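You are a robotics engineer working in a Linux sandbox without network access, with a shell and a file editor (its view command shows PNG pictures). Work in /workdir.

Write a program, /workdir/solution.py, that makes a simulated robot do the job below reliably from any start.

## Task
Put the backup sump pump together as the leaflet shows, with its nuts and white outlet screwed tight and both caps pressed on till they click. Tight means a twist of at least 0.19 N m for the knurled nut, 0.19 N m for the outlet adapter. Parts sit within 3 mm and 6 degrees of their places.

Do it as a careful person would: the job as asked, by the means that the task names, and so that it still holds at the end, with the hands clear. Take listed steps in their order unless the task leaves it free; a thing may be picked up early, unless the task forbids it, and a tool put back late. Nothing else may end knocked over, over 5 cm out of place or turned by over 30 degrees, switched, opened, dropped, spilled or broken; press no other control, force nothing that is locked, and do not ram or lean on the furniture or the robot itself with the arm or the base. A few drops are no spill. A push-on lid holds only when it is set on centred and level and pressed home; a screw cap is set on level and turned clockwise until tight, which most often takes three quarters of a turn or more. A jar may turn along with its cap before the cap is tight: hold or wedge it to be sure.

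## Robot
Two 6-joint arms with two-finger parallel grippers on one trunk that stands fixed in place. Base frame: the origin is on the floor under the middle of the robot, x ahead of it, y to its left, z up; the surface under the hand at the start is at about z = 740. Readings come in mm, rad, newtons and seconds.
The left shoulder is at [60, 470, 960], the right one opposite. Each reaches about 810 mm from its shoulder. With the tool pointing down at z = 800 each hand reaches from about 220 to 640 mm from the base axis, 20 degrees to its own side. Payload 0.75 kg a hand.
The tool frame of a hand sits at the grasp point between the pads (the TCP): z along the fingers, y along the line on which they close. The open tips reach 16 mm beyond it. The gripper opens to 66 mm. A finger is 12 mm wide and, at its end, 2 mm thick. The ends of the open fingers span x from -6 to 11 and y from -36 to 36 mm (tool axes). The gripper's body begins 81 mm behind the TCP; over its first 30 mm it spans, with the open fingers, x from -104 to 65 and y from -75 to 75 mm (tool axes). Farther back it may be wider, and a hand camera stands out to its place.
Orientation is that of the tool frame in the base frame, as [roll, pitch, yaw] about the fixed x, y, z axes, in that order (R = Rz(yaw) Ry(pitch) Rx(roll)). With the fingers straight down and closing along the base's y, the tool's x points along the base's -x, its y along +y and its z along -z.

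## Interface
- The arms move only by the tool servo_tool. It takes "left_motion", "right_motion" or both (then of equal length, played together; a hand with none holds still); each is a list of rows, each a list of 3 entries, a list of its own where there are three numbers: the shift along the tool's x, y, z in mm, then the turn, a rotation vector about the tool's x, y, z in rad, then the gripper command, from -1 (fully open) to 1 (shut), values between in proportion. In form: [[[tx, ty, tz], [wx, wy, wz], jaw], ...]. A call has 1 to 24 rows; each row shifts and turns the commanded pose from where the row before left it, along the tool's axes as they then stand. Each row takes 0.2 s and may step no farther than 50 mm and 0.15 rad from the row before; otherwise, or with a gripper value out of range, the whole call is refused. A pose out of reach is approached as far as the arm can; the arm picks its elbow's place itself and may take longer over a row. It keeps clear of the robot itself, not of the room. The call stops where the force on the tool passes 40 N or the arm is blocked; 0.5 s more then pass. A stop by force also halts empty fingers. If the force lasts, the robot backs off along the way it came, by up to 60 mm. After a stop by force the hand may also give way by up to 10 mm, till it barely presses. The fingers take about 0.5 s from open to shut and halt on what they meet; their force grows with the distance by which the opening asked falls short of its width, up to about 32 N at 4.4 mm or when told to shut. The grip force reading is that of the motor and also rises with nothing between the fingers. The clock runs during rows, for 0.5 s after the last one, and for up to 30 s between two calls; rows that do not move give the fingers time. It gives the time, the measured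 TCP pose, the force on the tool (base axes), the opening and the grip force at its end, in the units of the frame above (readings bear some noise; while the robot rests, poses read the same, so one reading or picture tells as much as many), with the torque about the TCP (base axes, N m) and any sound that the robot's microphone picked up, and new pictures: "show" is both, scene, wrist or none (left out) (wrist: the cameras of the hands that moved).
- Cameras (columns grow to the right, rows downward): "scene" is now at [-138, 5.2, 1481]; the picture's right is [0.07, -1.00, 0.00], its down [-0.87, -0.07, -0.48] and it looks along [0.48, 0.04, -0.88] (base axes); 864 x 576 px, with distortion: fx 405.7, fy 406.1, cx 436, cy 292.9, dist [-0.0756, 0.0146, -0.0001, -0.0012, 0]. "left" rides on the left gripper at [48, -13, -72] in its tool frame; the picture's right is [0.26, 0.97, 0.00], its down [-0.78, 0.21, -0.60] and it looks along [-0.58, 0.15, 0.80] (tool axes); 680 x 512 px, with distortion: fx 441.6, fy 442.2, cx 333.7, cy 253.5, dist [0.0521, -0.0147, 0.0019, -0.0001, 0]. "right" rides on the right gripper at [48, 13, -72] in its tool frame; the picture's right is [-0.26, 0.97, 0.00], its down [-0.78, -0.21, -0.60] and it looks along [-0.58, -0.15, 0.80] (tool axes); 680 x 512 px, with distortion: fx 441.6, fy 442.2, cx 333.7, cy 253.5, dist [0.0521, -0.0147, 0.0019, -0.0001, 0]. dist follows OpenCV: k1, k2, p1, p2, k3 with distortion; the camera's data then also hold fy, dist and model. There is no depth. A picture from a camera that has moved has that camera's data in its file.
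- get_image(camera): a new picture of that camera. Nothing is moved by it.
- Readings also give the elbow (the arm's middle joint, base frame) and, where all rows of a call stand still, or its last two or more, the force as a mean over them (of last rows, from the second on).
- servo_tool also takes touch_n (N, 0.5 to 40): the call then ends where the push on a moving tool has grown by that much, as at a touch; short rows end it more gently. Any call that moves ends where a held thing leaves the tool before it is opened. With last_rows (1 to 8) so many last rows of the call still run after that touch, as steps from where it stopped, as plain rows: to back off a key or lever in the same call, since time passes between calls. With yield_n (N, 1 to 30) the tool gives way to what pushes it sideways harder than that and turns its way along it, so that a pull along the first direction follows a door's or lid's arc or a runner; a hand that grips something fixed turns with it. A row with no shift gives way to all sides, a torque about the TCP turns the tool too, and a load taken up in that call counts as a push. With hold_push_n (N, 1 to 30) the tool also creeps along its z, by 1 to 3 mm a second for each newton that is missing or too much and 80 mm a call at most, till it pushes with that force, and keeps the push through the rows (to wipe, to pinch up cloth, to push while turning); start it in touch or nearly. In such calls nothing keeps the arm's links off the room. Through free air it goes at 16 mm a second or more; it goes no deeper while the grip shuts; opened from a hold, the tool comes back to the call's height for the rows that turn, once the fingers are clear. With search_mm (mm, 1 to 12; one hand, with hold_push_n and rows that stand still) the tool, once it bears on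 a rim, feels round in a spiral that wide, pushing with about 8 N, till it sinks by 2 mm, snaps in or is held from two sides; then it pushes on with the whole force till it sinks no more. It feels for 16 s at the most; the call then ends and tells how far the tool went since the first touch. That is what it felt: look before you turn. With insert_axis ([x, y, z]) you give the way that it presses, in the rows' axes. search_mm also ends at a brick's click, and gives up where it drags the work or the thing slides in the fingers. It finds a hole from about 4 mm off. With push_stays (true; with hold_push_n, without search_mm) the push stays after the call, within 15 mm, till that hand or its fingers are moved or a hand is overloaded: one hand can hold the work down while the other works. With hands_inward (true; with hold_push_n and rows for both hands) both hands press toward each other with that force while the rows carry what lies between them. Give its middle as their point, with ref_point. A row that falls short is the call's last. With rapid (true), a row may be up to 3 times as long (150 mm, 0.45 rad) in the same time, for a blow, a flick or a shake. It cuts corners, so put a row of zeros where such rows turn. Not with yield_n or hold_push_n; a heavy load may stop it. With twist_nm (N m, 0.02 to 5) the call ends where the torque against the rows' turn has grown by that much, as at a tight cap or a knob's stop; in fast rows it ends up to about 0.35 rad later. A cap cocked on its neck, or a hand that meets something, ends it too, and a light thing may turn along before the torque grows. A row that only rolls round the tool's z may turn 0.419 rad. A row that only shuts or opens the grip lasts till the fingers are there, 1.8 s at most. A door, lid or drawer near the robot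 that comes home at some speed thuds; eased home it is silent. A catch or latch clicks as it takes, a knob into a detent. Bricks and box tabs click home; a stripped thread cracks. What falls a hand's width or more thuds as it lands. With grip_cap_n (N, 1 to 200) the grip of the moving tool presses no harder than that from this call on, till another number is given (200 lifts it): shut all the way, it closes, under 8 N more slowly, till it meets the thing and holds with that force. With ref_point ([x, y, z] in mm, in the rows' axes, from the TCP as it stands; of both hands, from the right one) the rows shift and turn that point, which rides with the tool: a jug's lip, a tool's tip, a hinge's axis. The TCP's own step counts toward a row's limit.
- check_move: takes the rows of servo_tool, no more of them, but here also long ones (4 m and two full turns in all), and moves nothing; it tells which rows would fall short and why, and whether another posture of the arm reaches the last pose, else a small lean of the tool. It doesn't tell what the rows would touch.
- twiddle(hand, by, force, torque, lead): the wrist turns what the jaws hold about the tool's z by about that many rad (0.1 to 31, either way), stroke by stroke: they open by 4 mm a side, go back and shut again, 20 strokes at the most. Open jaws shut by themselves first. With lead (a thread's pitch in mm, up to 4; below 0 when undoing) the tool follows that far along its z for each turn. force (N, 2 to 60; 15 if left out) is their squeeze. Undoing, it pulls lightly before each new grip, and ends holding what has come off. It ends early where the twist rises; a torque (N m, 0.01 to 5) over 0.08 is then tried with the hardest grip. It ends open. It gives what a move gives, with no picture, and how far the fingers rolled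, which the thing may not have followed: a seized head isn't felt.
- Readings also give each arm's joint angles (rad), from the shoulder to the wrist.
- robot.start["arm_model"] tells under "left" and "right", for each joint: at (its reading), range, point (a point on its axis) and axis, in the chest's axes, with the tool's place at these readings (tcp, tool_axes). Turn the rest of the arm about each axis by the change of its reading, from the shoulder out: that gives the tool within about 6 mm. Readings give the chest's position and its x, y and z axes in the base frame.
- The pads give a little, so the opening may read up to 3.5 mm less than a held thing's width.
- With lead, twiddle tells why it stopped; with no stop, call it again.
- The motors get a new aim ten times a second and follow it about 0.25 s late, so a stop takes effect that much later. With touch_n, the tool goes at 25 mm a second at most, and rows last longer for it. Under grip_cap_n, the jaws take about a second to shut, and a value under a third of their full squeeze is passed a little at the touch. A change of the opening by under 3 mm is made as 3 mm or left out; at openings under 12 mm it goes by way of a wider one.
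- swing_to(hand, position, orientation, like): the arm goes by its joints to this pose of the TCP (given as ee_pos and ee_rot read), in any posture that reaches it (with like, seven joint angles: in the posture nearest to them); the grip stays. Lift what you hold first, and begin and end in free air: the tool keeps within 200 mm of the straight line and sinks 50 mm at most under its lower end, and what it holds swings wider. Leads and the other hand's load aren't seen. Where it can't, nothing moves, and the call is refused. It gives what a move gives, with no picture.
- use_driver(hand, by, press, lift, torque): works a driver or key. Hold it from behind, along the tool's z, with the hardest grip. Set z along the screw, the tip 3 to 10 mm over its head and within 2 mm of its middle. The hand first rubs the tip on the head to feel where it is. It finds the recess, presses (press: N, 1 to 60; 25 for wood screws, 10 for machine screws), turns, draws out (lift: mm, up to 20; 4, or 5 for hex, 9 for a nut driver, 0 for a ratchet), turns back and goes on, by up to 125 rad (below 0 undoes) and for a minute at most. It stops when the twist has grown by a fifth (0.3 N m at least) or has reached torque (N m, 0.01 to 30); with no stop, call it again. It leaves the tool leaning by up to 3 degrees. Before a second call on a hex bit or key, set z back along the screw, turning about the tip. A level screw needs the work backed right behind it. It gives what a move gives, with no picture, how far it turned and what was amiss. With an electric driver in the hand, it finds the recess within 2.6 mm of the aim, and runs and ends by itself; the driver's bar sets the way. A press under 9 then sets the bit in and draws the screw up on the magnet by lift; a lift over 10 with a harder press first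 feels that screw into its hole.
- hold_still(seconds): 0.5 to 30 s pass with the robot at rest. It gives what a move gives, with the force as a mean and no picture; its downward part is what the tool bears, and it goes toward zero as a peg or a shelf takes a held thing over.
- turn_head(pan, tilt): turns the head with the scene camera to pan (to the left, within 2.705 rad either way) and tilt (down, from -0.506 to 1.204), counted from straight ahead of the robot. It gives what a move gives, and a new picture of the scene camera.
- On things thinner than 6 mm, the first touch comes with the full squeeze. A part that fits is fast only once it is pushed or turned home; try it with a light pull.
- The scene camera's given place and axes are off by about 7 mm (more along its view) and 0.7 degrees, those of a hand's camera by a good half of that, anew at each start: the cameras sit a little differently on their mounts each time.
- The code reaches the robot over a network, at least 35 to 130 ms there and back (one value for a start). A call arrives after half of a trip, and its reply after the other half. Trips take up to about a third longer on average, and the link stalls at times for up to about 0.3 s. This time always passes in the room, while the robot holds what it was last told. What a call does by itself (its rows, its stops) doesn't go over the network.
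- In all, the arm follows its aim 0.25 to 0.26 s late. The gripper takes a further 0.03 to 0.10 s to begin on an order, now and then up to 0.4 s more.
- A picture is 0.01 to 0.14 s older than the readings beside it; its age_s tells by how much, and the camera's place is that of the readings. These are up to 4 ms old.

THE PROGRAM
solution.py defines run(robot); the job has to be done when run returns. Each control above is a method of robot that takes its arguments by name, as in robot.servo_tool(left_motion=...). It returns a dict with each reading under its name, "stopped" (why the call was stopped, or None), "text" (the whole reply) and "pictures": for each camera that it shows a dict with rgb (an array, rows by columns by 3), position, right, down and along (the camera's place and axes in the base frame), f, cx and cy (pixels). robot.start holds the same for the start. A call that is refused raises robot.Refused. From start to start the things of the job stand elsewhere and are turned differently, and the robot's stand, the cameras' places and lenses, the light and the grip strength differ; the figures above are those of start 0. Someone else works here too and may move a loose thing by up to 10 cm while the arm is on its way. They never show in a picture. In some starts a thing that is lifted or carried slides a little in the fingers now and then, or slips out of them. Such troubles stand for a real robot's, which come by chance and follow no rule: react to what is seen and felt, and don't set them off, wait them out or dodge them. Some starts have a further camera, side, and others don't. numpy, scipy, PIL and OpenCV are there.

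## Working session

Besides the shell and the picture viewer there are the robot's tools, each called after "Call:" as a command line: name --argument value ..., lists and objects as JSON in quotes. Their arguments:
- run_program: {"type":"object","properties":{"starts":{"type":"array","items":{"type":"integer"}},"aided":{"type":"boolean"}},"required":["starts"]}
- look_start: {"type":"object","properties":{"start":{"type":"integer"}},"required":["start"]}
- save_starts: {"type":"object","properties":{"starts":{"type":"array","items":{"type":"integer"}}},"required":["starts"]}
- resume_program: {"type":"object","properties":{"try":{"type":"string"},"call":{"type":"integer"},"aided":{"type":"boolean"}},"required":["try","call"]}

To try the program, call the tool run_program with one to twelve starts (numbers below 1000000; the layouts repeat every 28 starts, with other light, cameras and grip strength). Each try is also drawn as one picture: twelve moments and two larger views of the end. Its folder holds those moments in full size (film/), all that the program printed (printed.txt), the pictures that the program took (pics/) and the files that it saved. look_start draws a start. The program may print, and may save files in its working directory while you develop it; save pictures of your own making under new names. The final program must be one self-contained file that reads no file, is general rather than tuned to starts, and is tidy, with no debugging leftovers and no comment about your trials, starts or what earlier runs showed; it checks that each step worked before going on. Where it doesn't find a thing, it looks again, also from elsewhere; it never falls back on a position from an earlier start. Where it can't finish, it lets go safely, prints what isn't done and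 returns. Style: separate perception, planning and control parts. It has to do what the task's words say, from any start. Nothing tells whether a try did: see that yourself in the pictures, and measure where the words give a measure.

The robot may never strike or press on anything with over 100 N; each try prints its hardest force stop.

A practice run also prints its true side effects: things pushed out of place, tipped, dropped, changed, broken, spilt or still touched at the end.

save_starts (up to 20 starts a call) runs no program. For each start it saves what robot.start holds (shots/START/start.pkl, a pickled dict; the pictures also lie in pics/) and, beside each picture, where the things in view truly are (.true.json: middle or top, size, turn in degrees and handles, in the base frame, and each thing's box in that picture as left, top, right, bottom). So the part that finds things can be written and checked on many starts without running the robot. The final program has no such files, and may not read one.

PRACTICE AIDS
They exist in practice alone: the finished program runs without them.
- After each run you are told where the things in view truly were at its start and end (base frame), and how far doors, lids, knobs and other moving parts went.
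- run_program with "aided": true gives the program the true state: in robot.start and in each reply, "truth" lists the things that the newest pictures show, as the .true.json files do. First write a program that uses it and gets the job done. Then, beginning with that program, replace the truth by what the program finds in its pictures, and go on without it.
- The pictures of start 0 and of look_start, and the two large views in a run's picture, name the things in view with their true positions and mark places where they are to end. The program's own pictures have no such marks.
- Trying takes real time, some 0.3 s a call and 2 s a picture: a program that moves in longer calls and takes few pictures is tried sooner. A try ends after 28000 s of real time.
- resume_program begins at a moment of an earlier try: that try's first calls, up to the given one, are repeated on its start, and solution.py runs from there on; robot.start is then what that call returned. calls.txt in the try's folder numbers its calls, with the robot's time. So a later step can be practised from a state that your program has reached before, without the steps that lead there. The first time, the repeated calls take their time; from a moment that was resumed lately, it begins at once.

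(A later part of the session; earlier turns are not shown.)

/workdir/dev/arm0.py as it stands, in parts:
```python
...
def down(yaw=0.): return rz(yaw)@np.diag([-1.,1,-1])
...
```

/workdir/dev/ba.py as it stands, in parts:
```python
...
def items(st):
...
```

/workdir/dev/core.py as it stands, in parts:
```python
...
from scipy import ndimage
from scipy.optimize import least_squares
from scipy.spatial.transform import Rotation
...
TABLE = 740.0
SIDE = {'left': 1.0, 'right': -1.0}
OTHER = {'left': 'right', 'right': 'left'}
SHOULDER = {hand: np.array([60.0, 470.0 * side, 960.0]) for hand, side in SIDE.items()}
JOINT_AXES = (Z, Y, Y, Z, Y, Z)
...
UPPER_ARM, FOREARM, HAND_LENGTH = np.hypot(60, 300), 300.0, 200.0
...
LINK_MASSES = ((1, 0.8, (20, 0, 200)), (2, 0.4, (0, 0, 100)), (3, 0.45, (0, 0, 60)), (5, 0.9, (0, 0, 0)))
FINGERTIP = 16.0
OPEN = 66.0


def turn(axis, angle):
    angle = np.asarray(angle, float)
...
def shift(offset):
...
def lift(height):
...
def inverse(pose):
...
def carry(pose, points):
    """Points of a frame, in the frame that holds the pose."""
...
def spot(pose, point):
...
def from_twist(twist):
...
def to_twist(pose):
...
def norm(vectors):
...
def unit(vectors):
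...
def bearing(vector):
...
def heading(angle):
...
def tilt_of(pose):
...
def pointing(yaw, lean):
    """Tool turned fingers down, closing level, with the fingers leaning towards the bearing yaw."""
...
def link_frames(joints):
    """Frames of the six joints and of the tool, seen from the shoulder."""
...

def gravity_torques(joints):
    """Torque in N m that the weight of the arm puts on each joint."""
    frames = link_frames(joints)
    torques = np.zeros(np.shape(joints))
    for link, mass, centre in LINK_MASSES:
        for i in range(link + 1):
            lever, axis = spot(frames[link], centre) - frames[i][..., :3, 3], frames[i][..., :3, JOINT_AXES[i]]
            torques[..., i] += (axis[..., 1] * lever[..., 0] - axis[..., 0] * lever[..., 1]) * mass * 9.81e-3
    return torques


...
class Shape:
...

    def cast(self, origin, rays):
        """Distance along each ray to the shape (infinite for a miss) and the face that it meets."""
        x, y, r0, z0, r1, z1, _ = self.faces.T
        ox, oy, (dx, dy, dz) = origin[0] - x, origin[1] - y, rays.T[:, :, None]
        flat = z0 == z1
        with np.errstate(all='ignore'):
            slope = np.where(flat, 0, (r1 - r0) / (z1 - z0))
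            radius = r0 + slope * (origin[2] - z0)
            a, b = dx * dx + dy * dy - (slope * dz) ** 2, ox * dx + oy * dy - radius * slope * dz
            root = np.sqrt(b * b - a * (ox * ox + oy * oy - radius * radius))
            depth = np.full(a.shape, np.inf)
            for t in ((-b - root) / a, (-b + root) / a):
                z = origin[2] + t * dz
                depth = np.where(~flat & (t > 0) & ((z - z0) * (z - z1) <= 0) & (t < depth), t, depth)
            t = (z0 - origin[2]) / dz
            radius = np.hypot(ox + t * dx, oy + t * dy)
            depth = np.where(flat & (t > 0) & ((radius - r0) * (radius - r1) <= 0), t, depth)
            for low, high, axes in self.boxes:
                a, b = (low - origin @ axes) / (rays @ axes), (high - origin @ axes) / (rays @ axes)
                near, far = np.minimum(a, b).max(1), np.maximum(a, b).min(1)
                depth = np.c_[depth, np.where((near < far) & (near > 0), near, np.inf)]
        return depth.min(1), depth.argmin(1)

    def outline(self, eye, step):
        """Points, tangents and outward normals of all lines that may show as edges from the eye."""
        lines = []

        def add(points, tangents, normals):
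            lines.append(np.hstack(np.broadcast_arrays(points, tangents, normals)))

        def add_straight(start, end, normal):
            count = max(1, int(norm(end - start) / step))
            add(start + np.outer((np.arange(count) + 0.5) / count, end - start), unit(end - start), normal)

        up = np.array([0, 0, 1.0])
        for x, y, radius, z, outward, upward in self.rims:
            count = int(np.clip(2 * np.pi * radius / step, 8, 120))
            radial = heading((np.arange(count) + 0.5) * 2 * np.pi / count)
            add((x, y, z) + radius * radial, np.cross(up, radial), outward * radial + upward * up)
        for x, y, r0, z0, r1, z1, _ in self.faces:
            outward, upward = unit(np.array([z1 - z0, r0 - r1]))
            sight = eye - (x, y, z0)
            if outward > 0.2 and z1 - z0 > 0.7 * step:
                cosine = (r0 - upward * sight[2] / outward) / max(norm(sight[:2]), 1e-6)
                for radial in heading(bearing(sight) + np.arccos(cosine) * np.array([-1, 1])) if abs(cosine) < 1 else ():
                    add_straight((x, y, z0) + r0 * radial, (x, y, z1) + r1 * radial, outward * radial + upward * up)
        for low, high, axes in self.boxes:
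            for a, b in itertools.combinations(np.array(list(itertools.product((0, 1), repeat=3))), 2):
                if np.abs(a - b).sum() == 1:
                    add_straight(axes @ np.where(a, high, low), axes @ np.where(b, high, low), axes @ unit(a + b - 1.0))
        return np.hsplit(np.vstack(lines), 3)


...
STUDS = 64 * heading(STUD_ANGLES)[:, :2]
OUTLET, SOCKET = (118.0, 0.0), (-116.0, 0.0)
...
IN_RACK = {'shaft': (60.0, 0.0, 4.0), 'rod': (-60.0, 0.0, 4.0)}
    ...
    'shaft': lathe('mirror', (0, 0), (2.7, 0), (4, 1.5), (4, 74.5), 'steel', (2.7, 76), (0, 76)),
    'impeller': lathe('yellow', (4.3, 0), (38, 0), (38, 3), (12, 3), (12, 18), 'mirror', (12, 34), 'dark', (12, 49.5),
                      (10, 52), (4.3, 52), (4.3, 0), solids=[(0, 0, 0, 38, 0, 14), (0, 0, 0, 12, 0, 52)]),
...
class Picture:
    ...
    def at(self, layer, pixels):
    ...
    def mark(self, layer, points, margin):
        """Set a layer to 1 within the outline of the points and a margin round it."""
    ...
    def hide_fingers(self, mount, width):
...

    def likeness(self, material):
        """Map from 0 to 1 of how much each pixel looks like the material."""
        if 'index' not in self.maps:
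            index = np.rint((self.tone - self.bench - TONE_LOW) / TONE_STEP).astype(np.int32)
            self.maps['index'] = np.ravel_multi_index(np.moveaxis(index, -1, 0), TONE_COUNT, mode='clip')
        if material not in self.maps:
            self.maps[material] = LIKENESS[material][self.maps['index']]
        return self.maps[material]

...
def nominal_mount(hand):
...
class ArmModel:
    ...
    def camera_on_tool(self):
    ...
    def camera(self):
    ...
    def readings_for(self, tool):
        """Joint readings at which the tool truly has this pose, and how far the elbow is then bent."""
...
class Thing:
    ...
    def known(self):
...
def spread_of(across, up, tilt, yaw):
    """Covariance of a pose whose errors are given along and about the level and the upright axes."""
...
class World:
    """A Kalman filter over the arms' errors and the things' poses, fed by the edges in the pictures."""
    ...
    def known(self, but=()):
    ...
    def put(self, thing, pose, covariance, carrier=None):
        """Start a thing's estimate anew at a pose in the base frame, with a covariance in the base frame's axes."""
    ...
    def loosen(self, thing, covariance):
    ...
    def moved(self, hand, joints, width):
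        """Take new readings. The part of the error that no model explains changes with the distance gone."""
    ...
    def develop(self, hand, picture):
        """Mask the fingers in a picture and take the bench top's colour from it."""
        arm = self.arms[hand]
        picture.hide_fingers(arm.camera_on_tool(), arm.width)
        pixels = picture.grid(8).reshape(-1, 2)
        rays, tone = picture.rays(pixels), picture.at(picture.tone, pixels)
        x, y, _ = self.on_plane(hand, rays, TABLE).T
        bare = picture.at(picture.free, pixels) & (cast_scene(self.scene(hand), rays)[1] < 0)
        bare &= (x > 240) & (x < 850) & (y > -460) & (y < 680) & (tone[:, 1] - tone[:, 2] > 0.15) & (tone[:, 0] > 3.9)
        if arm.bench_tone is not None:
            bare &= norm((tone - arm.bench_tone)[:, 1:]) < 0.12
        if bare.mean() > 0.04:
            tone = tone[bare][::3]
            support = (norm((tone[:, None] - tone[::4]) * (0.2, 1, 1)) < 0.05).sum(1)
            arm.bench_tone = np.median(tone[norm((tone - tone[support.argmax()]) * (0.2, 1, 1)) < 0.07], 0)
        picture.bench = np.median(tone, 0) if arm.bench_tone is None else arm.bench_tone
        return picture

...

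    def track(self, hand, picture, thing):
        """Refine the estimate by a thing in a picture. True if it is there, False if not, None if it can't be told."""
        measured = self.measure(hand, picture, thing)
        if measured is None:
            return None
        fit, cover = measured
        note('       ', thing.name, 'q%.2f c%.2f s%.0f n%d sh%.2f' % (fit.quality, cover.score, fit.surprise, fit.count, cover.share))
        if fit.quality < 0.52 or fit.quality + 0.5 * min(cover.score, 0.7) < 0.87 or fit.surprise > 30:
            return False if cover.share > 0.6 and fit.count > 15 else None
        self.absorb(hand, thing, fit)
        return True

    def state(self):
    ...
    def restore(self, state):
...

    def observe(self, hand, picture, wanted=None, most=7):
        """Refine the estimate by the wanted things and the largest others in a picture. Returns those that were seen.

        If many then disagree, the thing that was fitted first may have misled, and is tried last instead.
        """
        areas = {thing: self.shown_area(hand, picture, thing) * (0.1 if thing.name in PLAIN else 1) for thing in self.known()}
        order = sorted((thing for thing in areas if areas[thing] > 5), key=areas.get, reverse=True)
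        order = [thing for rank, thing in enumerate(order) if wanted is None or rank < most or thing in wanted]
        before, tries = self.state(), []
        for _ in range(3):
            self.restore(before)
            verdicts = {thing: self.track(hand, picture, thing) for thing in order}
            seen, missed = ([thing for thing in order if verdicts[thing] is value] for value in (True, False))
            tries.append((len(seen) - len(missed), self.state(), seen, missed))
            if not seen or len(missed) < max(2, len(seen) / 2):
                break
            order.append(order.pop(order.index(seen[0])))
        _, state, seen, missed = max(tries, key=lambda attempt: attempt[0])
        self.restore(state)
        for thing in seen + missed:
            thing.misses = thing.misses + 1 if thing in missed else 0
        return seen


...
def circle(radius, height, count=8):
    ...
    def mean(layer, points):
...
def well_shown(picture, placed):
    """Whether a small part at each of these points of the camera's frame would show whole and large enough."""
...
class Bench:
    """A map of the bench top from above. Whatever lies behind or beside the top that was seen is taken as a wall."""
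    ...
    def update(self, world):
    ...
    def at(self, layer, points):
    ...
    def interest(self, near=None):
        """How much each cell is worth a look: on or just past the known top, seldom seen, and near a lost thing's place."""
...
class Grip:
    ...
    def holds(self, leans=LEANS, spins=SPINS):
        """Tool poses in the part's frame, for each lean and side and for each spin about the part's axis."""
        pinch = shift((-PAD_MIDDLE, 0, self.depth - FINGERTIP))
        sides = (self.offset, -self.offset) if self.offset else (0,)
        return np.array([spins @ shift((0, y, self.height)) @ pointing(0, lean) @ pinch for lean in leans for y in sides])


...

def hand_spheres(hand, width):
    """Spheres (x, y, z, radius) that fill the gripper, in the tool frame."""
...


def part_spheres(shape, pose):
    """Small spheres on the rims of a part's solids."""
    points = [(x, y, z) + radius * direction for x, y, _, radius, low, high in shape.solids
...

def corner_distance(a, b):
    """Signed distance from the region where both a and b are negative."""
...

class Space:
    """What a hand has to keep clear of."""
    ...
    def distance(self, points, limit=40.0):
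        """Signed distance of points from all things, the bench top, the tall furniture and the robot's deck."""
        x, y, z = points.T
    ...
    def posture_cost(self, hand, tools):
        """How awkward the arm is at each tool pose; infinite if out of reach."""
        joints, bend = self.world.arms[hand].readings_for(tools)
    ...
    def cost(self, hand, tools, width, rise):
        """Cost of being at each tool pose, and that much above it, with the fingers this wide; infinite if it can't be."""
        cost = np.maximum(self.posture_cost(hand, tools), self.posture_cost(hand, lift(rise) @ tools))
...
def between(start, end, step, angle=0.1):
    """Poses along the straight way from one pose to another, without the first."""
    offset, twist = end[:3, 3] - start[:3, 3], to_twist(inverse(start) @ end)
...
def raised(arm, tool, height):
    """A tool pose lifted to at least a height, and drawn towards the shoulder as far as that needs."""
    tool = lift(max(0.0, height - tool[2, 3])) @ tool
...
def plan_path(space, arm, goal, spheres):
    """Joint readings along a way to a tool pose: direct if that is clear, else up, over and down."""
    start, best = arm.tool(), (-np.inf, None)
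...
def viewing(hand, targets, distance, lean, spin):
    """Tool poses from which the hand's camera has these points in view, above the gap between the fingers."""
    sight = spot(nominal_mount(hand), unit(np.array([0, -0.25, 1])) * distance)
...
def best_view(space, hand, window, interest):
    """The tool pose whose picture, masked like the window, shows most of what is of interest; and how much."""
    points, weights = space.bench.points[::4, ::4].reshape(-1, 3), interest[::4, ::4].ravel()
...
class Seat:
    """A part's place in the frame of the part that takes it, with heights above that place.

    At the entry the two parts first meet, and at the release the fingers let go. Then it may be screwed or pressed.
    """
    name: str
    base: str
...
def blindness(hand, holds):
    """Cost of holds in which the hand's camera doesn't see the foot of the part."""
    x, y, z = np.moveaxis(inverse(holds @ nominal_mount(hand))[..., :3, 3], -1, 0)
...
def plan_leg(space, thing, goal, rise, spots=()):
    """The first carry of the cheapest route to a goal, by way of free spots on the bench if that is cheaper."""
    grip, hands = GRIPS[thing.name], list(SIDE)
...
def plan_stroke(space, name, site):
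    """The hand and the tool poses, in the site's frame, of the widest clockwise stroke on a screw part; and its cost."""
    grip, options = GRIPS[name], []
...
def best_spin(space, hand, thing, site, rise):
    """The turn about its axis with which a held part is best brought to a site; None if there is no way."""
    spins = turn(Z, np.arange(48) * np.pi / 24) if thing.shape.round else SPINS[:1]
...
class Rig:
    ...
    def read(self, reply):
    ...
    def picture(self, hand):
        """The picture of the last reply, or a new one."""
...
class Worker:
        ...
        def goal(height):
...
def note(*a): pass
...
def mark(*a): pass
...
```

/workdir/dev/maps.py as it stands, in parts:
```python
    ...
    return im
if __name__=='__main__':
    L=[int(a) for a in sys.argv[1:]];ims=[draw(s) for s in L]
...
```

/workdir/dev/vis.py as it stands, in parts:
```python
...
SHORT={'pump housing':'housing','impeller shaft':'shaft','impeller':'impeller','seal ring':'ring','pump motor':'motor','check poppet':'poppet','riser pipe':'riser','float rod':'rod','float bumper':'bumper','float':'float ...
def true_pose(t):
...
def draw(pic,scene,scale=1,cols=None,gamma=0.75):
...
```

View /workdir/view/a.png

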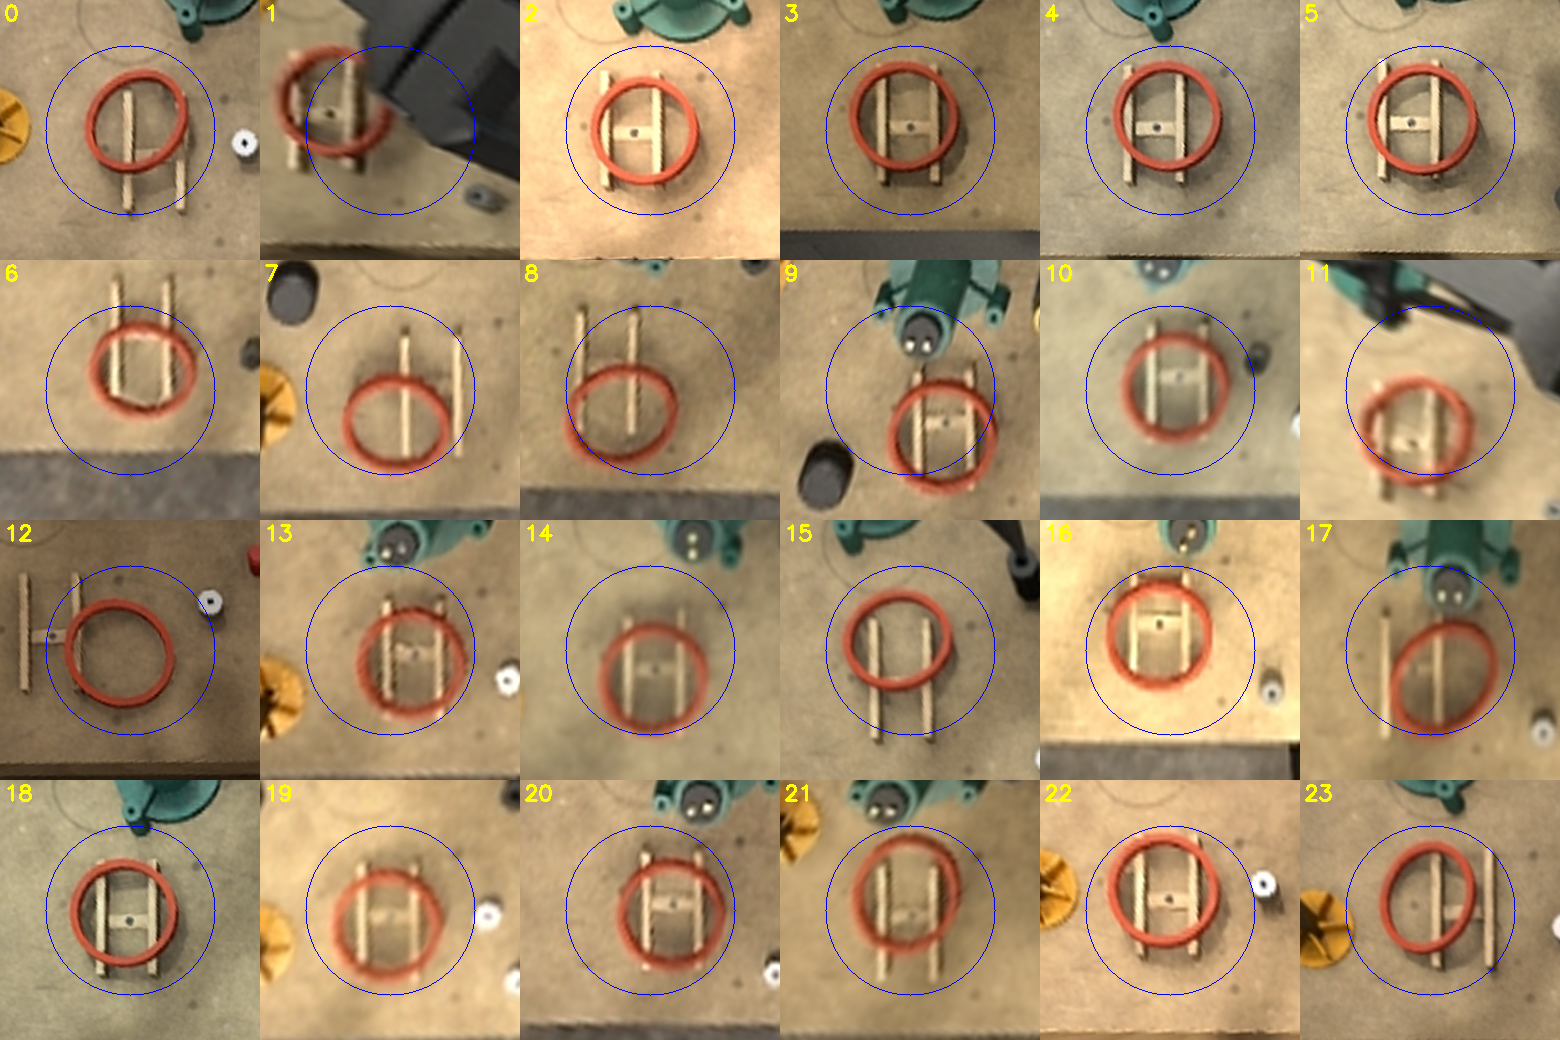

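```bash
cd /workdir/dev; cp -r src old/src_0230; python - <<'E'
import re
def sub(f,a,b,n=1):
    s=open(f).read();assert s.count(a)>=1,(f,a);open(f,'w').write(s.replace(a,b) if n==0 else s.replace(a,b,n))
# ---- geometry
sub('src/10_geometry.py',"FINGERTIP = 16.0\nOPEN = 66.0\n","FINGERTIP = 16.0\nPAD_TIP = np.array([3.0, 0.0, FINGERTIP])\nOPEN = 66.0\nUP = np.array([0.0, 0.0, 1.0])\n")
sub('src/10_geometry.py','''def gravity_torques(joints):''','''def tip_motion(joints):
    """How the fingertips shift and turn for a turn of each joint."""
    frames = link_frames(joints)
    tip = spot(frames[6], PAD_TIP)
    return np.array([np.r_[np.cross(frame[:3, axis], tip - frame[:3, 3]), frame[:3, axis]]
                     for frame, axis in zip(frames, JOINT_AXES)]).T


def gravity_torques(joints):''')
s=open('src/50_plan.py').read()
a=s.index("def hand_spheres");b=s.index("def part_spheres");hs=s[a:b]
c=s.index("def corner_distance");d=s.index("class Space");cd=s[c:d]
open('src/10_geometry.py','a').write('\n\n'+hs+cd.rstrip()+'\n')
# ---- parts
sub('src/20_parts.py','''    def cast(self, origin, rays):''','''    def distance(self, points):
        """Signed distance of points from the solids."""
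        x, y, z = np.moveaxis(points.astype(np.float32), -1, 0)[..., None]
        cx, cy, inner, outer, low, high = self.solids.astype(np.float32).T
        radius = np.hypot(x - cx, y - cy)
        across = np.maximum(radius - outer, np.where(inner > 0, inner - radius, -np.inf))
        return corner_distance(across, np.maximum(z - high, low - z)).min(-1)

    def cast(self, origin, rays):''')
sub('src/20_parts.py',"        up = np.array([0, 0, 1.0])\n","")
s=open('src/20_parts.py').read();s=s.replace("np.cross(up, radial)","np.cross(UP, radial)").replace("upward * up","upward * UP");open('src/20_parts.py','w').write(s)
# ---- vision: mask the other hand
sub('src/30_vision.py','''    def likeness(self, material):''','''    def hide_balls(self, centres, radii):
        hidden = np.zeros(self.free.shape, np.uint8)
        for centre, radius in zip(centres, radii):
            self.mark(hidden, centre + (radius + 2) * heading(np.arange(8) * np.pi / 4), 1)
        self.free &= hidden == 0

    def likeness(self, material):''')
sub('src/40_world.py','''        """Mask the fingers in a picture and take the bench top's colour from it."""
        arm = self.arms[hand]
        picture.hide_fingers(arm.camera_on_tool(), arm.width)
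''','''        """Mask the hands in a picture and take the bench top's colour from it."""
        arm, other = self.arms[hand], self.arms[OTHER[hand]]
        picture.hide_fingers(arm.camera_on_tool(), arm.width)
        if norm(other.tool()[:3, 3] - arm.tool()[:3, 3]) < 250:
            spheres = hand_spheres(other.hand, other.width)
            picture.hide_balls(carry(inverse(arm.camera()) @ other.tool(), spheres[:, :3]), spheres[:, 3])
''')
sub('src/40_world.py','''    def track(self, hand, picture, thing):''','''    def track(self, hand, picture, thing, least=0.52):''')
sub('src/40_world.py',"if fit.quality < 0.52 or","if fit.quality < least or")
sub('src/40_world.py','''    def observe(self, hand, picture, wanted=None, most=7):''','''    def regain(self, hand, picture, thing):
        """Look farther round for a thing that may have been pushed or may have slid."""
        before, loose = self.state(), thing.carrier is not None or thing.name == 'ring'
        for size in (3.0, 9.0):
            self.loosen(thing, spread_of(size, size * loose, 0.025 * size * loose, 0.015 * size))
            if self.track(hand, picture, thing, 0.66):
                thing.misses = 0
                return True
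            self.restore(before)
        return False

    def observe(self, hand, picture, wanted=None, most=7):''')
E
cat > src/50_plan.py <<'E'


# ======================================================================================
# Planning: holds, free space and paths
# ======================================================================================

JOINT_LOW = np.array([-2.9, -1.6, 0.0, -2.8, 0.4, -2.9])
JOINT_HIGH = np.array([2.9, 1.15, 2.9, 2.8, 2.1, 2.9])
LEAST_BEND = 0.28
DECK = (178.0, 885.0)
LEANS = np.radians([0, 10, 19, 27, 34, 41, 48, 54, -15, -30, -45])
SPINS = turn(Z, np.arange(24) * np.pi / 12)


@dataclass
class Grip:
    """The fingers meet a part this high, this far from their tips and this far from its axis.

    A part that is to be handed over may be taken at one of the lower heights.
    """
    width: float
    height: float
    depth: float
    offset: float = 0.0
    play: float = 20.0
    lower: tuple = ()

    @property
    def opening(self):
        return min(self.width + self.play, OPEN)

    def holds(self, leans=LEANS, spins=SPINS, height=None, tilt=0.0):
        """Tool poses in the part's frame, for each lean and side and for each spin about the part's axis."""
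        pinch = shift(self.depth * UP - PAD_TIP)
        sides = (self.offset, -self.offset) if self.offset else (0,)
        return np.array([spins @ shift((0, y, height or self.height)) @ turn(X, -np.sign(y) * tilt) @ pointing(0, lean) @ pinch
                         for lean in leans for y in sides])


GRIPS = {
    'housing': Grip(35, 35, 9, offset=58.5, play=18),
    'shaft': Grip(8, 65, 9, lower=(32, 40)), 'impeller': Grip(24, 40, 10), 'ring': Grip(7.3, 4, 3.5, offset=49.3, play=16),
    'motor': Grip(56, 45, 13), 'nut': Grip(24.4, 11.5, 5.5), 'poppet': Grip(11.8, 33, 5.5), 'adapter': Grip(43, 37, 9),
    'riser': Grip(33.4, 62, 13, lower=(22,)), 'rod': Grip(8, 118, 11, lower=(50, 75)), 'bumper': Grip(22, 9, 5.5),
    'float': Grip(48, 33, 11), 'cap': Grip(49.4, 10.5, 6.5), 'stop': Grip(20.8, 10.5, 6.5),
}


def part_spheres(shape, pose):
    """Small spheres on the rims of a part's solids."""
    points = [(x, y, z) + radius * direction for x, y, _, radius, low, high in shape.solids
              for z in np.linspace(low, high, 2 + int((high - low) / 25))
              for direction in heading(np.linspace(0, 2 * np.pi, 4 + int(radius / 3), endpoint=False))]
    return np.c_[carry(pose, np.array(points)), np.zeros(len(points))]


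def padded(spheres):
    """Radii of a hand's spheres, with an allowance that grows away from the fingertips."""
    return spheres[:, 3] + 0.035 * norm(spheres[:, :3] - FINGERTIP * UP)


class Space:
    """What a hand has to keep clear of: bodies (shape, pose), and the other hand if that is named."""

    def __init__(self, world, bench, but=(), extra=(), other=None):
        self.world, self.bench, self.other = world, bench, other
        self.bodies = [(thing.shape, thing.pose) for thing in world.known(but) if not thing.in_hand] + list(extra)

    def distance(self, points, limit=70.0):
        """Signed distance of points from all things, the bench top, the tall furniture and the robot's deck."""
        x, _, z = points.T
        nearest = np.minimum(z - TABLE + 3, corner_distance(x - DECK[0], z - DECK[1]))
        nearest = np.minimum(nearest, self.bench.at(self.bench.room, points))
        for shape, pose in self.bodies:
            hull = carry(pose, shape.hull)
            near = np.flatnonzero(((points > hull.min(0) - limit) & (points < hull.max(0) + limit)).all(1))
            nearest[near] = np.minimum(nearest[near], shape.distance(carry(inverse(pose), points[near])))
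        if self.other:
            arm = self.world.arms[self.other]
            spheres, local = hand_spheres(self.other, arm.width), carry(inverse(arm.tool()), points)
            near = np.flatnonzero(norm(local) < 300)
            nearest[near] = np.minimum(nearest[near], (cdist(local[near], spheres[:, :3]) - padded(spheres)).min(1))
        return nearest

    def clearance(self, tools, spheres):
        """The least gap of the spheres at each tool pose."""
        centres = carry(tools, spheres[:, :3])
        return (self.distance(centres.reshape(-1, 3)).reshape(centres.shape[:-1]) - padded(spheres)).min(-1)

    def posture_cost(self, hand, tools):
        """How awkward the arm is at each tool pose; infinite if out of reach."""
        joints, bend = self.world.arms[hand].readings_for(tools)
        cost = (6 * np.maximum(0, 0.6 - bend) + 2 * np.maximum(0, 0.8 - joints[..., 4]) + 0.5 * joints[..., 3] ** 2
                + 0.12 * joints[..., 5] ** 2 + 1.2 * tilt_of(tools @ turn(Y, np.pi)))
        reached = (bend > LEAST_BEND) & ((joints > JOINT_LOW) & (joints < JOINT_HIGH)).all(-1)
        return np.where(reached, cost, np.inf)

    def cost(self, hand, tools, width, rise):
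        """Cost of being at each tool pose, and that much above it, with the fingers this wide; infinite if it can't be."""
        cost = np.maximum(self.posture_cost(hand, tools), self.posture_cost(hand, lift(rise) @ tools))
        reached = np.isfinite(cost)
        cost[reached] += gap_cost(self.clearance(tools[reached], hand_spheres(hand, width)))
        return cost


def gap_cost(gap):
    return np.where(gap > 0.5, 0.35 * np.maximum(0, 7 - gap), 20 - 5 * gap) + np.where(gap > -2, 0, np.inf)


def cheapest(cost):
    return np.unravel_index(np.argmin(cost), np.shape(cost))


def between(start, end, step, angle=0.1):
    """Poses along the straight way from one pose to another, without the first."""
    offset, twist = end[:3, 3] - start[:3, 3], to_twist(inverse(start) @ end)
    count = int(max(norm(offset) / step, norm(twist[3:]) / angle)) + 1
    return np.array([shift(offset * k) @ start @ from_twist(np.r_[0, 0, 0, twist[3:] * k])
                     for k in np.arange(1, count + 1) / count])


def raised(arm, tool, height):
    """A tool pose lifted to at least a height, and drawn towards the shoulder as far as that needs."""
    tool = lift(max(0.0, height - tool[2, 3])) @ tool
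    inward = heading(bearing(SHOULDER[arm.hand] - spot(tool, (0, 0, -HAND_LENGTH))))
    options = shift(np.outer(np.arange(0, 200, 4.0), inward)) @ tool
    return options[np.argmax(arm.readings_for(options)[1] > LEAST_BEND)]


def plan_path(space, arm, goal, spheres):
    """Joint readings along a way to a tool pose: direct if that is clear, else up, over and down."""
    start, best = arm.tool(), (-np.inf, None)
    for height in (0, 800, 830, 870, 910, 950, 1000, 1060):
        up, over = raised(arm, start, height), raised(arm, goal, height)
        rising, sinking = (arm.readings_for(between(a, b, 25))[0] for a, b in ((start, up), (over, goal)))
        first, last = rising[-1], arm.readings_for(over)[0]
        count = int(np.abs((last - first) * (1.6, 1.6, 1.2, 1, 1, 0.8)).max() / 0.05) + 1
        joints = np.vstack([rising, np.linspace(first, last, count + 1)[1:], sinking])
        tools = arm.tool(joints)
        from_ends = np.minimum(norm(tools[:, :3, 3] - start[:3, 3]), norm(tools[:, :3, 3] - goal[:3, 3]))
        gaps = space.clearance(np.array([start, *tools]), spheres)
        wanted = np.minimum(min(gaps[0], gaps[-1]) - 2 + 0.12 * from_ends, 28)
        spare = (gaps[1:] - wanted).min()
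        best = max(best, (spare, joints), key=lambda option: option[0])
        if spare >= 0:
            break
    return best[1]


FIRST_VIEWS = (((470, 300), 350, -0.1, 1.3), ((640, 220), 430, 0.2, 0.5), ((600, -50), 450, 0.3, -0.3),
               ((330, -50), 420, 0.0, 0.6), ((340, 170), 400, -0.25, -0.7))


def viewing(hand, targets, distance, lean, spin):
    """Tool poses from which the hand's camera has these points in view, above the gap between the fingers."""
    sight = spot(nominal_mount(hand), unit(np.array([0, -0.25, 1])) * distance)
    return shift(targets) @ pointing(bearing(targets - SHOULDER[hand]), lean) @ turn(Z, spin * SIDE[hand]) @ shift(-sight)


def best_view(space, hand, window, interest):
    """The tool pose whose picture, masked like the window, shows most of what is of interest; and how much."""
    points, weights = space.bench.points[::4, ::4].reshape(-1, 3), interest[::4, ::4].ravel()
    points, weights = (values[weights > 0.02 * weights.max()] for values in (points, weights))
    targets = space.bench.points[8::14, 8::14].reshape(-1, 3)
    ways = itertools.product((300, 400), (-0.3, 0.1, 0.5), (-0.7, 0.3, 1.3))
    tools = np.concatenate([viewing(hand, targets, *way) for way in ways])
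    tools = tools[space.posture_cost(hand, tools) < 3]
    tools = tools[space.clearance(tools, hand_spheres(hand, OPEN)) > 25]
    gains = well_shown(window, carry(inverse(tools @ nominal_mount(hand)), points)) @ weights
    return gains.max(), tools[gains.argmax()]


# ======================================================================================
# Planning: how each part gets to its seat
# ======================================================================================

RESTAGING, HANDING_OVER = 5.0, 7.0
MEETING_PLACE = np.array([370.0, 0.0, 990.0])


@dataclass
class Seat:
    """A part's place in the frame of the part that takes it, with heights above that place.

    At the entry the two parts first meet, and at the release the fingers let go. A part with a pitch is then screwed
    down, and one that clicks is pressed on.
    """
    name: str
    base: str
    place: tuple
    entry: float
    release: float = 0.0
    pitch: float = 0.0
    clicks: bool = False


SEATS = [
    Seat('shaft', 'housing', (0, 0, 6), 18), Seat('impeller', 'shaft', (0, 0, 20), 56),
    Seat('ring', 'housing', (0, 0, 46), 4, 4), Seat('motor', 'housing', (0, 0, 52), 32),
    *[Seat('nut', 'housing', (x, y, 72), 12, 6, pitch=1.0) for x, y in STUDS],
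    Seat('poppet', 'housing', (*OUTLET, 36), 18), Seat('adapter', 'housing', (*OUTLET, 50), 12, 7, pitch=2.2),
    Seat('riser', 'adapter', (0, 0, 25), 22), Seat('rod', 'housing', (*SOCKET, 12), 18),
    Seat('bumper', 'rod', (0, 0, 21), 114, 4), Seat('float', 'rod', (0, 0, 35), 100),
    Seat('cap', 'motor', (0, 0, 62), 11, 4, clicks=True), Seat('stop', 'rod', (0, 0, 123), 12, 4, clicks=True),
]


@dataclass
class Leg:
    """One carry of a part: the hand, its pose in the part's frame, and where to: 'goal', 'bench' or 'hand'."""
    cost: float
    hand: str = None
    hold: np.ndarray = None
    to: str = 'goal'
    site: np.ndarray = None


def blindness(hand, holds):
    """Cost of holds in which the hand's camera doesn't see the foot of the part."""
    x, y, z = np.moveaxis(inverse(holds @ nominal_mount(hand))[..., :3, 3], -1, 0)
    return 8 * np.clip(np.abs(np.arctan2(y, z)) - 0.42, 0, 0.3)


def delivery_costs(space, thing, goal, rise):
    """For each hand and each of a part's usual holds, the cost of bringing the part down to a goal."""
    grip = GRIPS[thing.name]
    holds = grip.holds()
    costs = np.array([space.cost(hand, goal @ holds, grip.width + 8, rise) + blindness(hand, holds[:, :1]) for hand in SIDE])
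    return np.broadcast_to(costs.min(-1, keepdims=True), costs.shape) if thing.shape.round else costs


def plan_leg(space, thing, to_go, spots=()):
    """The first carry of the cheapest route to a goal, by way of free spots on the bench if that is cheaper."""
    grip = GRIPS[thing.name]
    holds = grip.holds()

    def costs(site):
        return np.array([space.cost(hand, site @ holds, grip.opening, 40) for hand in SIDE])

    taking, target = costs(thing.pose), np.full(to_go.shape, -1)
    sites = [site @ spin for site in spots for spin in (SPINS[:1] if thing.shape.round else SPINS[::3])]
    if sites and (taking + to_go).min() > to_go.min() + RESTAGING:
        tables = np.array([costs(site) for site in spots])
        tables = (tables.min(-1, keepdims=True) if thing.shape.round else
                  np.array([np.roll(table, -k, -1) for table in tables for k in range(0, len(SPINS), 3)]))
        for _ in range(2):
            onward = tables + (tables + to_go).min((1, 2, 3), keepdims=True) + RESTAGING
            target, to_go = np.where(onward.min(0) < to_go, onward.argmin(0), target), np.minimum(onward.min(0), to_go)
    best = cheapest(taking + to_go)
    leg = Leg((taking + to_go)[best], list(SIDE)[best[0]], holds[best[1:]])
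    if target[best] >= 0:
        leg.to, leg.site = 'bench', sites[target[best]]
    return leg


def plan_meeting(space, thing, giver, given, to_go):
    """How the other hand takes a part out of the giver's hold: the cost, the part's pose in the air and the new hold."""
    grip, taker = GRIPS[thing.name], OTHER[giver]
    cost = to_go[list(SIDE).index(taker)].ravel()
    holds, cost = grip.holds().reshape(-1, 4, 4)[np.isfinite(cost)], cost[np.isfinite(cost)]
    giving, taking = hand_spheres(giver, grip.width + 12), hand_spheres(taker, grip.opening)
    gaps = np.full(len(holds), np.inf)
    for giver_back, taker_back in ((0, 0), (0, 25), (0, 55), (25, 0), (55, 0)):
        centres = carry(holds @ lift(-taker_back), taking[:, :3]).reshape(-1, 3)
        distances = cdist(centres, carry(given @ lift(-giver_back), giving[:, :3])) - padded(giving)
        gaps = np.minimum(gaps, (distances.min(1).reshape(len(holds), len(taking)) - padded(taking)).min(1))
    cost = cost + gap_cost(gaps - 2)
    best = np.argsort(cost)[:30]
    if not len(best) or np.isinf(cost[best[0]]):
        return np.inf, None, None
    aims = np.concatenate([pointing(np.arange(12) * np.pi / 6, lean) for lean in (0.25, 0.6, 0.95, 1.3)])
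    tools = (shift(MEETING_PLACE) @ aims[:, None] @ SPINS[::2]).reshape(-1, 4, 4)
    tools = tools[space.posture_cost(giver, tools) < 5]
    takers = tools[:, None] @ inverse(given) @ holds[best]
    crossing = sum(np.maximum(0, 70 - SIDE[hand] * spot(poses, -HAND_LENGTH * UP)[..., 1])
                   for hand, poses in ((giver, tools[:, None]), (taker, takers)))
    total = (space.posture_cost(giver, tools)[:, None] + cost[best] + 0.05 * crossing
             + np.maximum(space.posture_cost(taker, takers), space.posture_cost(taker, takers @ lift(-70))))
    offer, hold = cheapest(total)
    return total.min(), tools[offer] @ inverse(given), holds[best[hold]]


def plan_handover(space, thing, to_go):
    """The cheapest way to pick a part up so that the other hand can take it over."""
    grip, options = GRIPS[thing.name], []
    for hand, height in itertools.product(SIDE, grip.lower):
        holds = grip.holds(height=height)
        costs = space.cost(hand, thing.pose @ holds, grip.opening, 40)
        options += [(row.min(), hand, circuit[row.argmin()]) for row, circuit in zip(costs, holds) if np.isfinite(row.min())]
    legs = [Leg(cost + HANDING_OVER + plan_meeting(space, thing, hand, hold, to_go)[0], hand, hold, 'hand')
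            for cost, hand, hold in options]
    return min(legs, key=lambda leg: leg.cost, default=Leg(np.inf))


def free_spots(space, thing, remoteness, count=8):
    """Poses on the bare bench top with room for the fingers, the least remote first."""
    if thing.name in IN_RACK:
        return []
    points = space.bench.points[::3, ::3].reshape(-1, 3)
    points = points[space.bench.at(space.bench.bare, points) > thing.shape.radius + 14]
    for shape, pose in space.bodies:
        for x, y, _, radius, _, top in shape.solids:
            room = radius + thing.shape.radius + 16 + 0.25 * min(pose[2, 3] + top - TABLE, 160)
            points = points[norm((points - spot(pose, (x, y, 0)))[:, :2]) > room]
    spots = []
    while len(points) and len(spots) < count:
        spots.append(points[remoteness(points).argmin()])
        points = points[norm(points - spots[-1]) > 55]
    return [shift(place) for place in spots]


def reach_to(points):
    """Level distances of points from the left and the right shoulder."""
    return np.array([norm((points - shoulder)[..., :2]) for shoulder in SHOULDER.values()])


def plan_route(space, thing, goal, rise):
    """The first carry on the cheapest of all routes to a goal."""
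    to_go = delivery_costs(space, thing, goal, rise)
    leg = plan_leg(space, thing, to_go, free_spots(space, thing, lambda points: reach_to(points).max(0)))
    if leg.cost > to_go.min() + HANDING_OVER + 4:
        leg = min(leg, plan_handover(space, thing, to_go), key=lambda option: option.cost)
    note('leg', thing.name, leg.hand, leg.to, leg.cost, 'goal', to_go.min((1, 2)), 'lean', leg.hold is not None and np.degrees(np.pi - tilt_of(leg.hold)))
    return leg


def best_spin(space, hand, thing, site, rise):
    """The turn about its axis with which a held part is best brought to a site; None if there is no way."""
    spins = turn(Z, np.arange(48) * np.pi / 24) if thing.shape.round else SPINS[:1]
    cost = space.cost(hand, site @ spins @ inverse(thing.local), GRIPS[thing.name].width + 8, rise)
    return spins[cost.argmin()] if np.isfinite(cost.min()) else None


def plan_stroke(space, name, site):
    """The hand and the tool poses, in the site's frame, of the widest clockwise stroke on a screw part; and its cost."""
    grip, options = GRIPS[name], []
    holds = grip.holds(LEANS[:4], turn(Z, -np.arange(72) * np.pi / 36)) @ shift((1.5, 0, 0))
    for hand, circuit in itertools.product(SIDE, holds):
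        cost = space.cost(hand, site @ circuit, grip.width + 7, 15)
        order = np.roll(np.arange(len(circuit)), -cost.argmax())
        runs, count = ndimage.label(cost[order] < 5.5)
        for run in (order[runs == label] for label in range(1, count + 1)):
            run = run[max(0, len(run) - 29) // 2:][:29]
            options.append((40 / len(run) + 0.5 * cost[run].mean() + 6 * tilt_of(circuit[0] @ turn(Y, np.pi)), hand, circuit[run]))
    return min(options, key=lambda option: option[0], default=(np.inf, None, None))


def plan_push(space, thing):
    """The hand, and its pose in a part's frame, that best presses on the part's top with shut fingers."""
    holds = Grip(0, thing.shape.height, 0).holds()
    costs = np.array([space.cost(hand, thing.pose @ holds, 0, 30) + 3 * np.maximum(0, 1.1 - arm.readings_for(thing.pose @ holds)[1])
                      for hand, arm in space.world.arms.items()])
    return list(SIDE)[cheapest(costs)[0]], holds[cheapest(costs)[1:]]


# ======================================================================================
# Planning: drawing the housing within reach
# ======================================================================================

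TUG, TUG_SKEWS, TUG_REACH = 28.0, np.radians([-26, 0, 26]), 695.0
SCREW_REACH, CARRY_REACH = 580.0, 650.0


def plan_drag(world, bench):
    """The cheapest series of tugs (hand, direction, pose) on the housing, and the parts that are in its way.

    The housing is too heavy to lift, and a hand can only draw it roughly towards its own shoulder.
    """
    housing = world['housing']
    things = world.known([housing])
    discs = np.array([(*spot(thing.pose, (x, y, 0)), radius + (24 if thing.shape.radius < 45 else 8), index)
                      for index, thing in enumerate(things) for x, y, _, radius, _, _ in thing.shape.solids]
                     + [(*bench.rest, 72, len(things))])
    prices = [{'rack': np.inf, 'ring': np.inf, 'shaft': np.inf, 'rod': np.inf, 'motor': 5.0}.get(thing.name, 1.5) for thing in things]
    prices, axes = prices + [np.inf], housing.pose[:3, :2]
    screws = np.vstack([STUDS, OUTLET]) @ axes.T

    def depths(place):
        local = (discs[:, :3] - place) @ axes
        return discs[:, 3] - housing.shape.distance(np.c_[local, np.full(len(local), 10.0)])

    def awkwardness(place):
        return ((np.maximum(0, reach_to(place + screws).min(0) - SCREW_REACH) ** 2).sum() / 150
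                + np.maximum(0, reach_to(place).min(0) - 520) * 0.01
                + np.maximum(0, reach_to(place)[np.argmin(reach_to(world['motor'].place))] - CARRY_REACH) ** 2 / 600)

    allowed = np.maximum(depths(housing.place) + 1, 0)
    routes = [(0.0, housing.place, (), frozenset())]
    best = (awkwardness(housing.place), (), frozenset())
    for _ in range(10):
        onward = {}
        for (cost, place, tugs, blockers), hand, skew in itertools.product(routes, SIDE, TUG_SKEWS):
            direction = heading(bearing(SHOULDER[hand] - place) + skew)
            there = place + TUG * direction
            if norm((place - SHOULDER[hand])[:2]) > TUG_REACH or bench.at(bench.margin, there) < 80:
                continue
            met = frozenset(discs[depths(there) > allowed, 4].astype(int)) - blockers
            cost += 0.4 + 0.3 * abs(skew) + sum(prices[index] for index in met) + 0.7 * bool(tugs and tugs[-1][0] != hand)
            cell = (hand, *np.rint(there[:2] / 12))
            if cost < min(best[0], onward.get(cell, (np.inf,))[0]):
                onward[cell] = (cost, there, tugs + ((hand, direction, shift(there - housing.place) @ housing.pose),), blockers | met)
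        routes = list(onward.values())
        best = min([best] + [(cost + awkwardness(place), *rest) for cost, place, *rest in routes], key=lambda option: option[0])
    return best[1], [things[index] for index in best[2]]


def plan_clearing(world, bench, thing, tugs):
    """The carry that takes a part out of the housing's way, towards the hand that will need it."""
    housing, seat = world['housing'], next(seat for seat in SEATS if seat.name == thing.name)
    way = [(housing.shape, shift(offset) @ pose) for _, _, pose in tugs for offset in 22 * heading(np.arange(4) * np.pi / 2)]
    tower = {'adapter': OUTLET, 'rod': SOCKET}.get(seat.base, seat.place[:2])
    user = np.argmin(reach_to(spot(tugs[-1][2], (*tower, 0))))
    spots = free_spots(Space(world, bench, [thing], way), thing,
                       lambda points: norm(points - thing.place) + 3 * np.maximum(0, reach_to(points)[user] - 560), 6)
    space, legs = Space(world, bench), []
    for rank, site in enumerate(spots):
        site = site @ turn(Z, bearing(thing.pose[:3, 0]))
        leg = plan_leg(space, thing, delivery_costs(Space(world, bench, [thing]), thing, site, 40))
        legs.append(Leg(leg.cost + 0.5 * rank, leg.hand, leg.hold, 'bench', site))
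    return min(legs, key=lambda leg: leg.cost, default=Leg(np.inf))


def plan_tug(space, hand, direction, last=None):
    """The hold on the chamber's wall for a tug in a direction, best like the last one; None if there is none."""
    housing, grip = space.world['housing'], GRIPS['housing']
    holds = np.concatenate([grip.holds(np.radians(np.arange(-30, 31, 10)), turn(Z, np.arange(48) * np.pi / 24), tilt=tilt)
                            for tilt in (0.07, 0.15)]).reshape(-1, 4, 4)
    tools = housing.pose @ holds
    askew = 1 - unit((spot(tools, PAD_TIP) - housing.place) * (1, 1, 0)) @ direction
    cost = (space.cost(hand, tools, grip.opening, 40) + 14 * askew + 12 * np.abs(tools[:, 2, 1])
            + 4 * np.maximum(0, 1.1 - space.world.arms[hand].readings_for(tools)[1]))
    if last is not None:
        cost += 1.0 * (np.abs(holds - last).max((1, 2)) > 1e-6)
    return holds[cost.argmin()] if cost.min() < 20 else None
E
sed -i 's/^from scipy.optimize import least_squares/from scipy.optimize import least_squares\nfrom scipy.spatial.distance import cdist/' src/00_head.py
python build.py
cat > t18.py <<'E'
"""Offline walk through the plans of all layouts."""
from vis import *
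import core,maps
def world_of(s):
    w=World(['housing','rack']+[t.name for t in SEATS]);T=[t for t in true_things(s) if t['name'] in SHORT];used=set()
    for t in T:
        th=next(x for x in w.things if x.name==SHORT[t['name']] and not x.known);w.put(th,true_pose(t),np.eye(6))
    sh=w['shaft'].place;w.put(w['rack'],shift((sh[0],sh[1]-60,740))@turn(Z,np.pi/2),np.eye(6))
    for k,th in enumerate(w.things):
        if not th.known: w.put(th,shift((sh[0]+60,330+40*(k%3),740)),np.eye(6));print('   (made up',th.name,')')
    for h,a in w.arms.items(): a.joints=a.readings_for(shift((250,370*SIDE[h],1040))@pointing(-.5*SIDE[h],0))[0]
    b=Bench();x,y=b.points[...,0],b.points[...,1];b.views+=1;b.votes+=(x>sh[0]-340)&(x<sh[0]+195)&(y>-520)&(y<680);b.update(w)
    return w,b
if __name__=='__main__':
  ims=[]
  for s in [int(a) for a in sys.argv[2:]] or range(28):
    w,b=world_of(s);H=w['housing'];t0=time.time();log='';P0=H.place.copy();moved=[]
    for k in range(20):
        tugs,blockers=plan_drag(w,b)
        if not tugs: break
        if blockers:
            leg=plan_clearing(w,b,blockers[0],tugs);log+=' [%s %s %.1f]'%(blockers[0].name,leg.hand,leg.cost)
            if np.isinf(leg.cost): break
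            moved.append((blockers[0].place.copy(),leg.site[:3,3]));w.put(blockers[0],leg.site,np.eye(6));continue
        hand,u,pose=tugs[0];hold=plan_tug(Space(w,b),hand,u);log+=' '+hand[0]+('%d'%np.degrees(bearing(u))) +('!' if hold is None else '')
        w.put(H,pose,np.eye(6))
    print(s,P0[:2].round(),'->',H.place[:2].round(),log,'%.1fs'%(time.time()-t0))
    def ex(im):
        for x,y,i,o,lo,hi in H.shape.solids: cv2.circle(im,maps.px(spot(H.pose,(x,y,0))),max(2,int(o*maps.S)),(200,0,200),1,cv2.LINE_AA)
        for a,c in moved: cv2.arrowedLine(im,maps.px(a),maps.px(c),(200,0,200),1,cv2.LINE_AA)
    ims.append(maps.draw(s,ex))
    if sys.argv[1]=='all':
        out='    ';t0=time.time()
        for seat,th in zip(SEATS,w.things[2:]):
            site=w[seat.base].pose@shift(seat.place);out+=' '+seat.name[:3]+':'
            for k in range(3):
                leg=plan_route(Space(w,b),th,site@lift(seat.release),seat.entry+25-seat.release)
                if np.isinf(leg.cost): out+='INF!!';break
                out+='%s%d%s'%(leg.hand[0],np.degrees(np.pi-tilt_of(leg.hold)),{'goal':'=','bench':'>','hand':'H'}[leg.to])
                if leg.to!='bench': out+='%.0f'%leg.cost;break
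                w.put(th,leg.site,np.eye(6))
            w.put(th,site,np.eye(6),w[seat.base])
            if seat.pitch:
                c,h,holds=plan_stroke(Space(w,b,[th]),th.name,site@lift(2));out+='(%s)'%('NONE!!' if h is None else '%s%d/%d'%(h[0],5*len(holds)-5,np.degrees(np.pi-tilt_of(holds[0]))))
        print(out,'%.0fs'%(time.time()-t0))
  while len(ims)%3: ims.append(ims[0]*0)
  cv2.imwrite('/workdir/view/a.png',np.vstack([np.hstack(ims[i:i+3]) for i in range(0,len(ims),3)]))
E
OMP_NUM_THREADS=1 python t18.py drag
```

```text
0 [445. -24.] -> [420. -35.]  r-156 0.1s
1 [476.  40.] -> [418. 100.]  l134 l134 l134 0.2s
2 [524. 112.] -> [427. 160.]  [bumper left 0.8] l168 l167 l139 l139 0.6s
3 [414.  86.] -> [414.  86.]  0.0s
4 [546. 139.] -> [494. 202.]  l119 l120 l148 0.2s
5 [516. 117.] -> [450. 168.]  [nut left 0.5] l142 l142 l142 0.5s
6 [513.  69.] -> [450. 125.]  [nut left 0.5] l138 l138 l138 0.6s
7 [526.  72.] -> [441. 145.]  l139 l139 l139 l139 0.3s
8 [505. 120.] -> [439. 172.]  [nut left 0.4] l141 l141 l141 0.6s
9 [520. 141.] -> [470. 162.]  l144 l170 0.2s
10 [578.  56.] -> [404. 137.]  [bumper left 0.8] [nut left 0.0] [nut left 0.6] [nut left 0.4] l141 l141 l141 l167 l166 l164 l163 1.7s
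11 [510. 148.] -> [487. 164.]  l144 0.1s
12 [572.   9.] -> [481. 138.]  [nut left 0.0] [stop left 0.4] l112 l139 l165 l111 l113 l114 1.4s
13 [522.  20.] -> [425.  31.]  [adapter right 0.2] r-133 l159 l158 l156 1.0s
14 [523.  28.] -> [430.  85.]  l136 l162 l135 l161 0.4s
15 [524.  93.] -> [453. 135.]  [nut left 0.0] l140 l140 l166 0.5s
16 [583. -45.] -> [423. -69.]  [nut right 0.0] [nut right 0.0] [stop right 1.3] r-166 r-165 r-164 r-163 r-162 l151 1.4s
17 [509.  49.] -> [442.  96.]  l136 l136 l162 0.2s
18 [503.  95.] -> [457. 163.]  [bumper left 0.9] l113 l114 l142 0.5s
19 [502.  87.] -> [432. 131.]  l139 l139 l165 0.2s
20 [595.  62.] -> [478. 156.]  l168 l167 l166 l113 l114 l115 0.4s
21 [603. 105.] -> [465. 130.]  [nut left 0.0] l172 l170 l169 l168 l167 0.6s
22 [629. 106.] -> [480. 174.]  [nut left 0.2] [nut left 0.0] [nut left 0.0] l147 l147 l147 l173 l172 l144 1.2s
23 [518. 146.] -> [473. 178.]  [bumper left 1.1] l144 l144 0.4s
24 [449.  92.] -> [409. 131.]  l135 l135 0.2s
25 [484.  49.] -> [454.  95.]  l109 l136 0.2s
26 [583.  38.] -> [394. -70.]  [riser right 0.0] [nut left 0.0] [nut right 0.4] l166 l165 l164 r-129 r-129 r-129 r-129 r-129 r-129 2.0s
27 [485. 159.] -> [463. 176.]  l143 0.1s
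```

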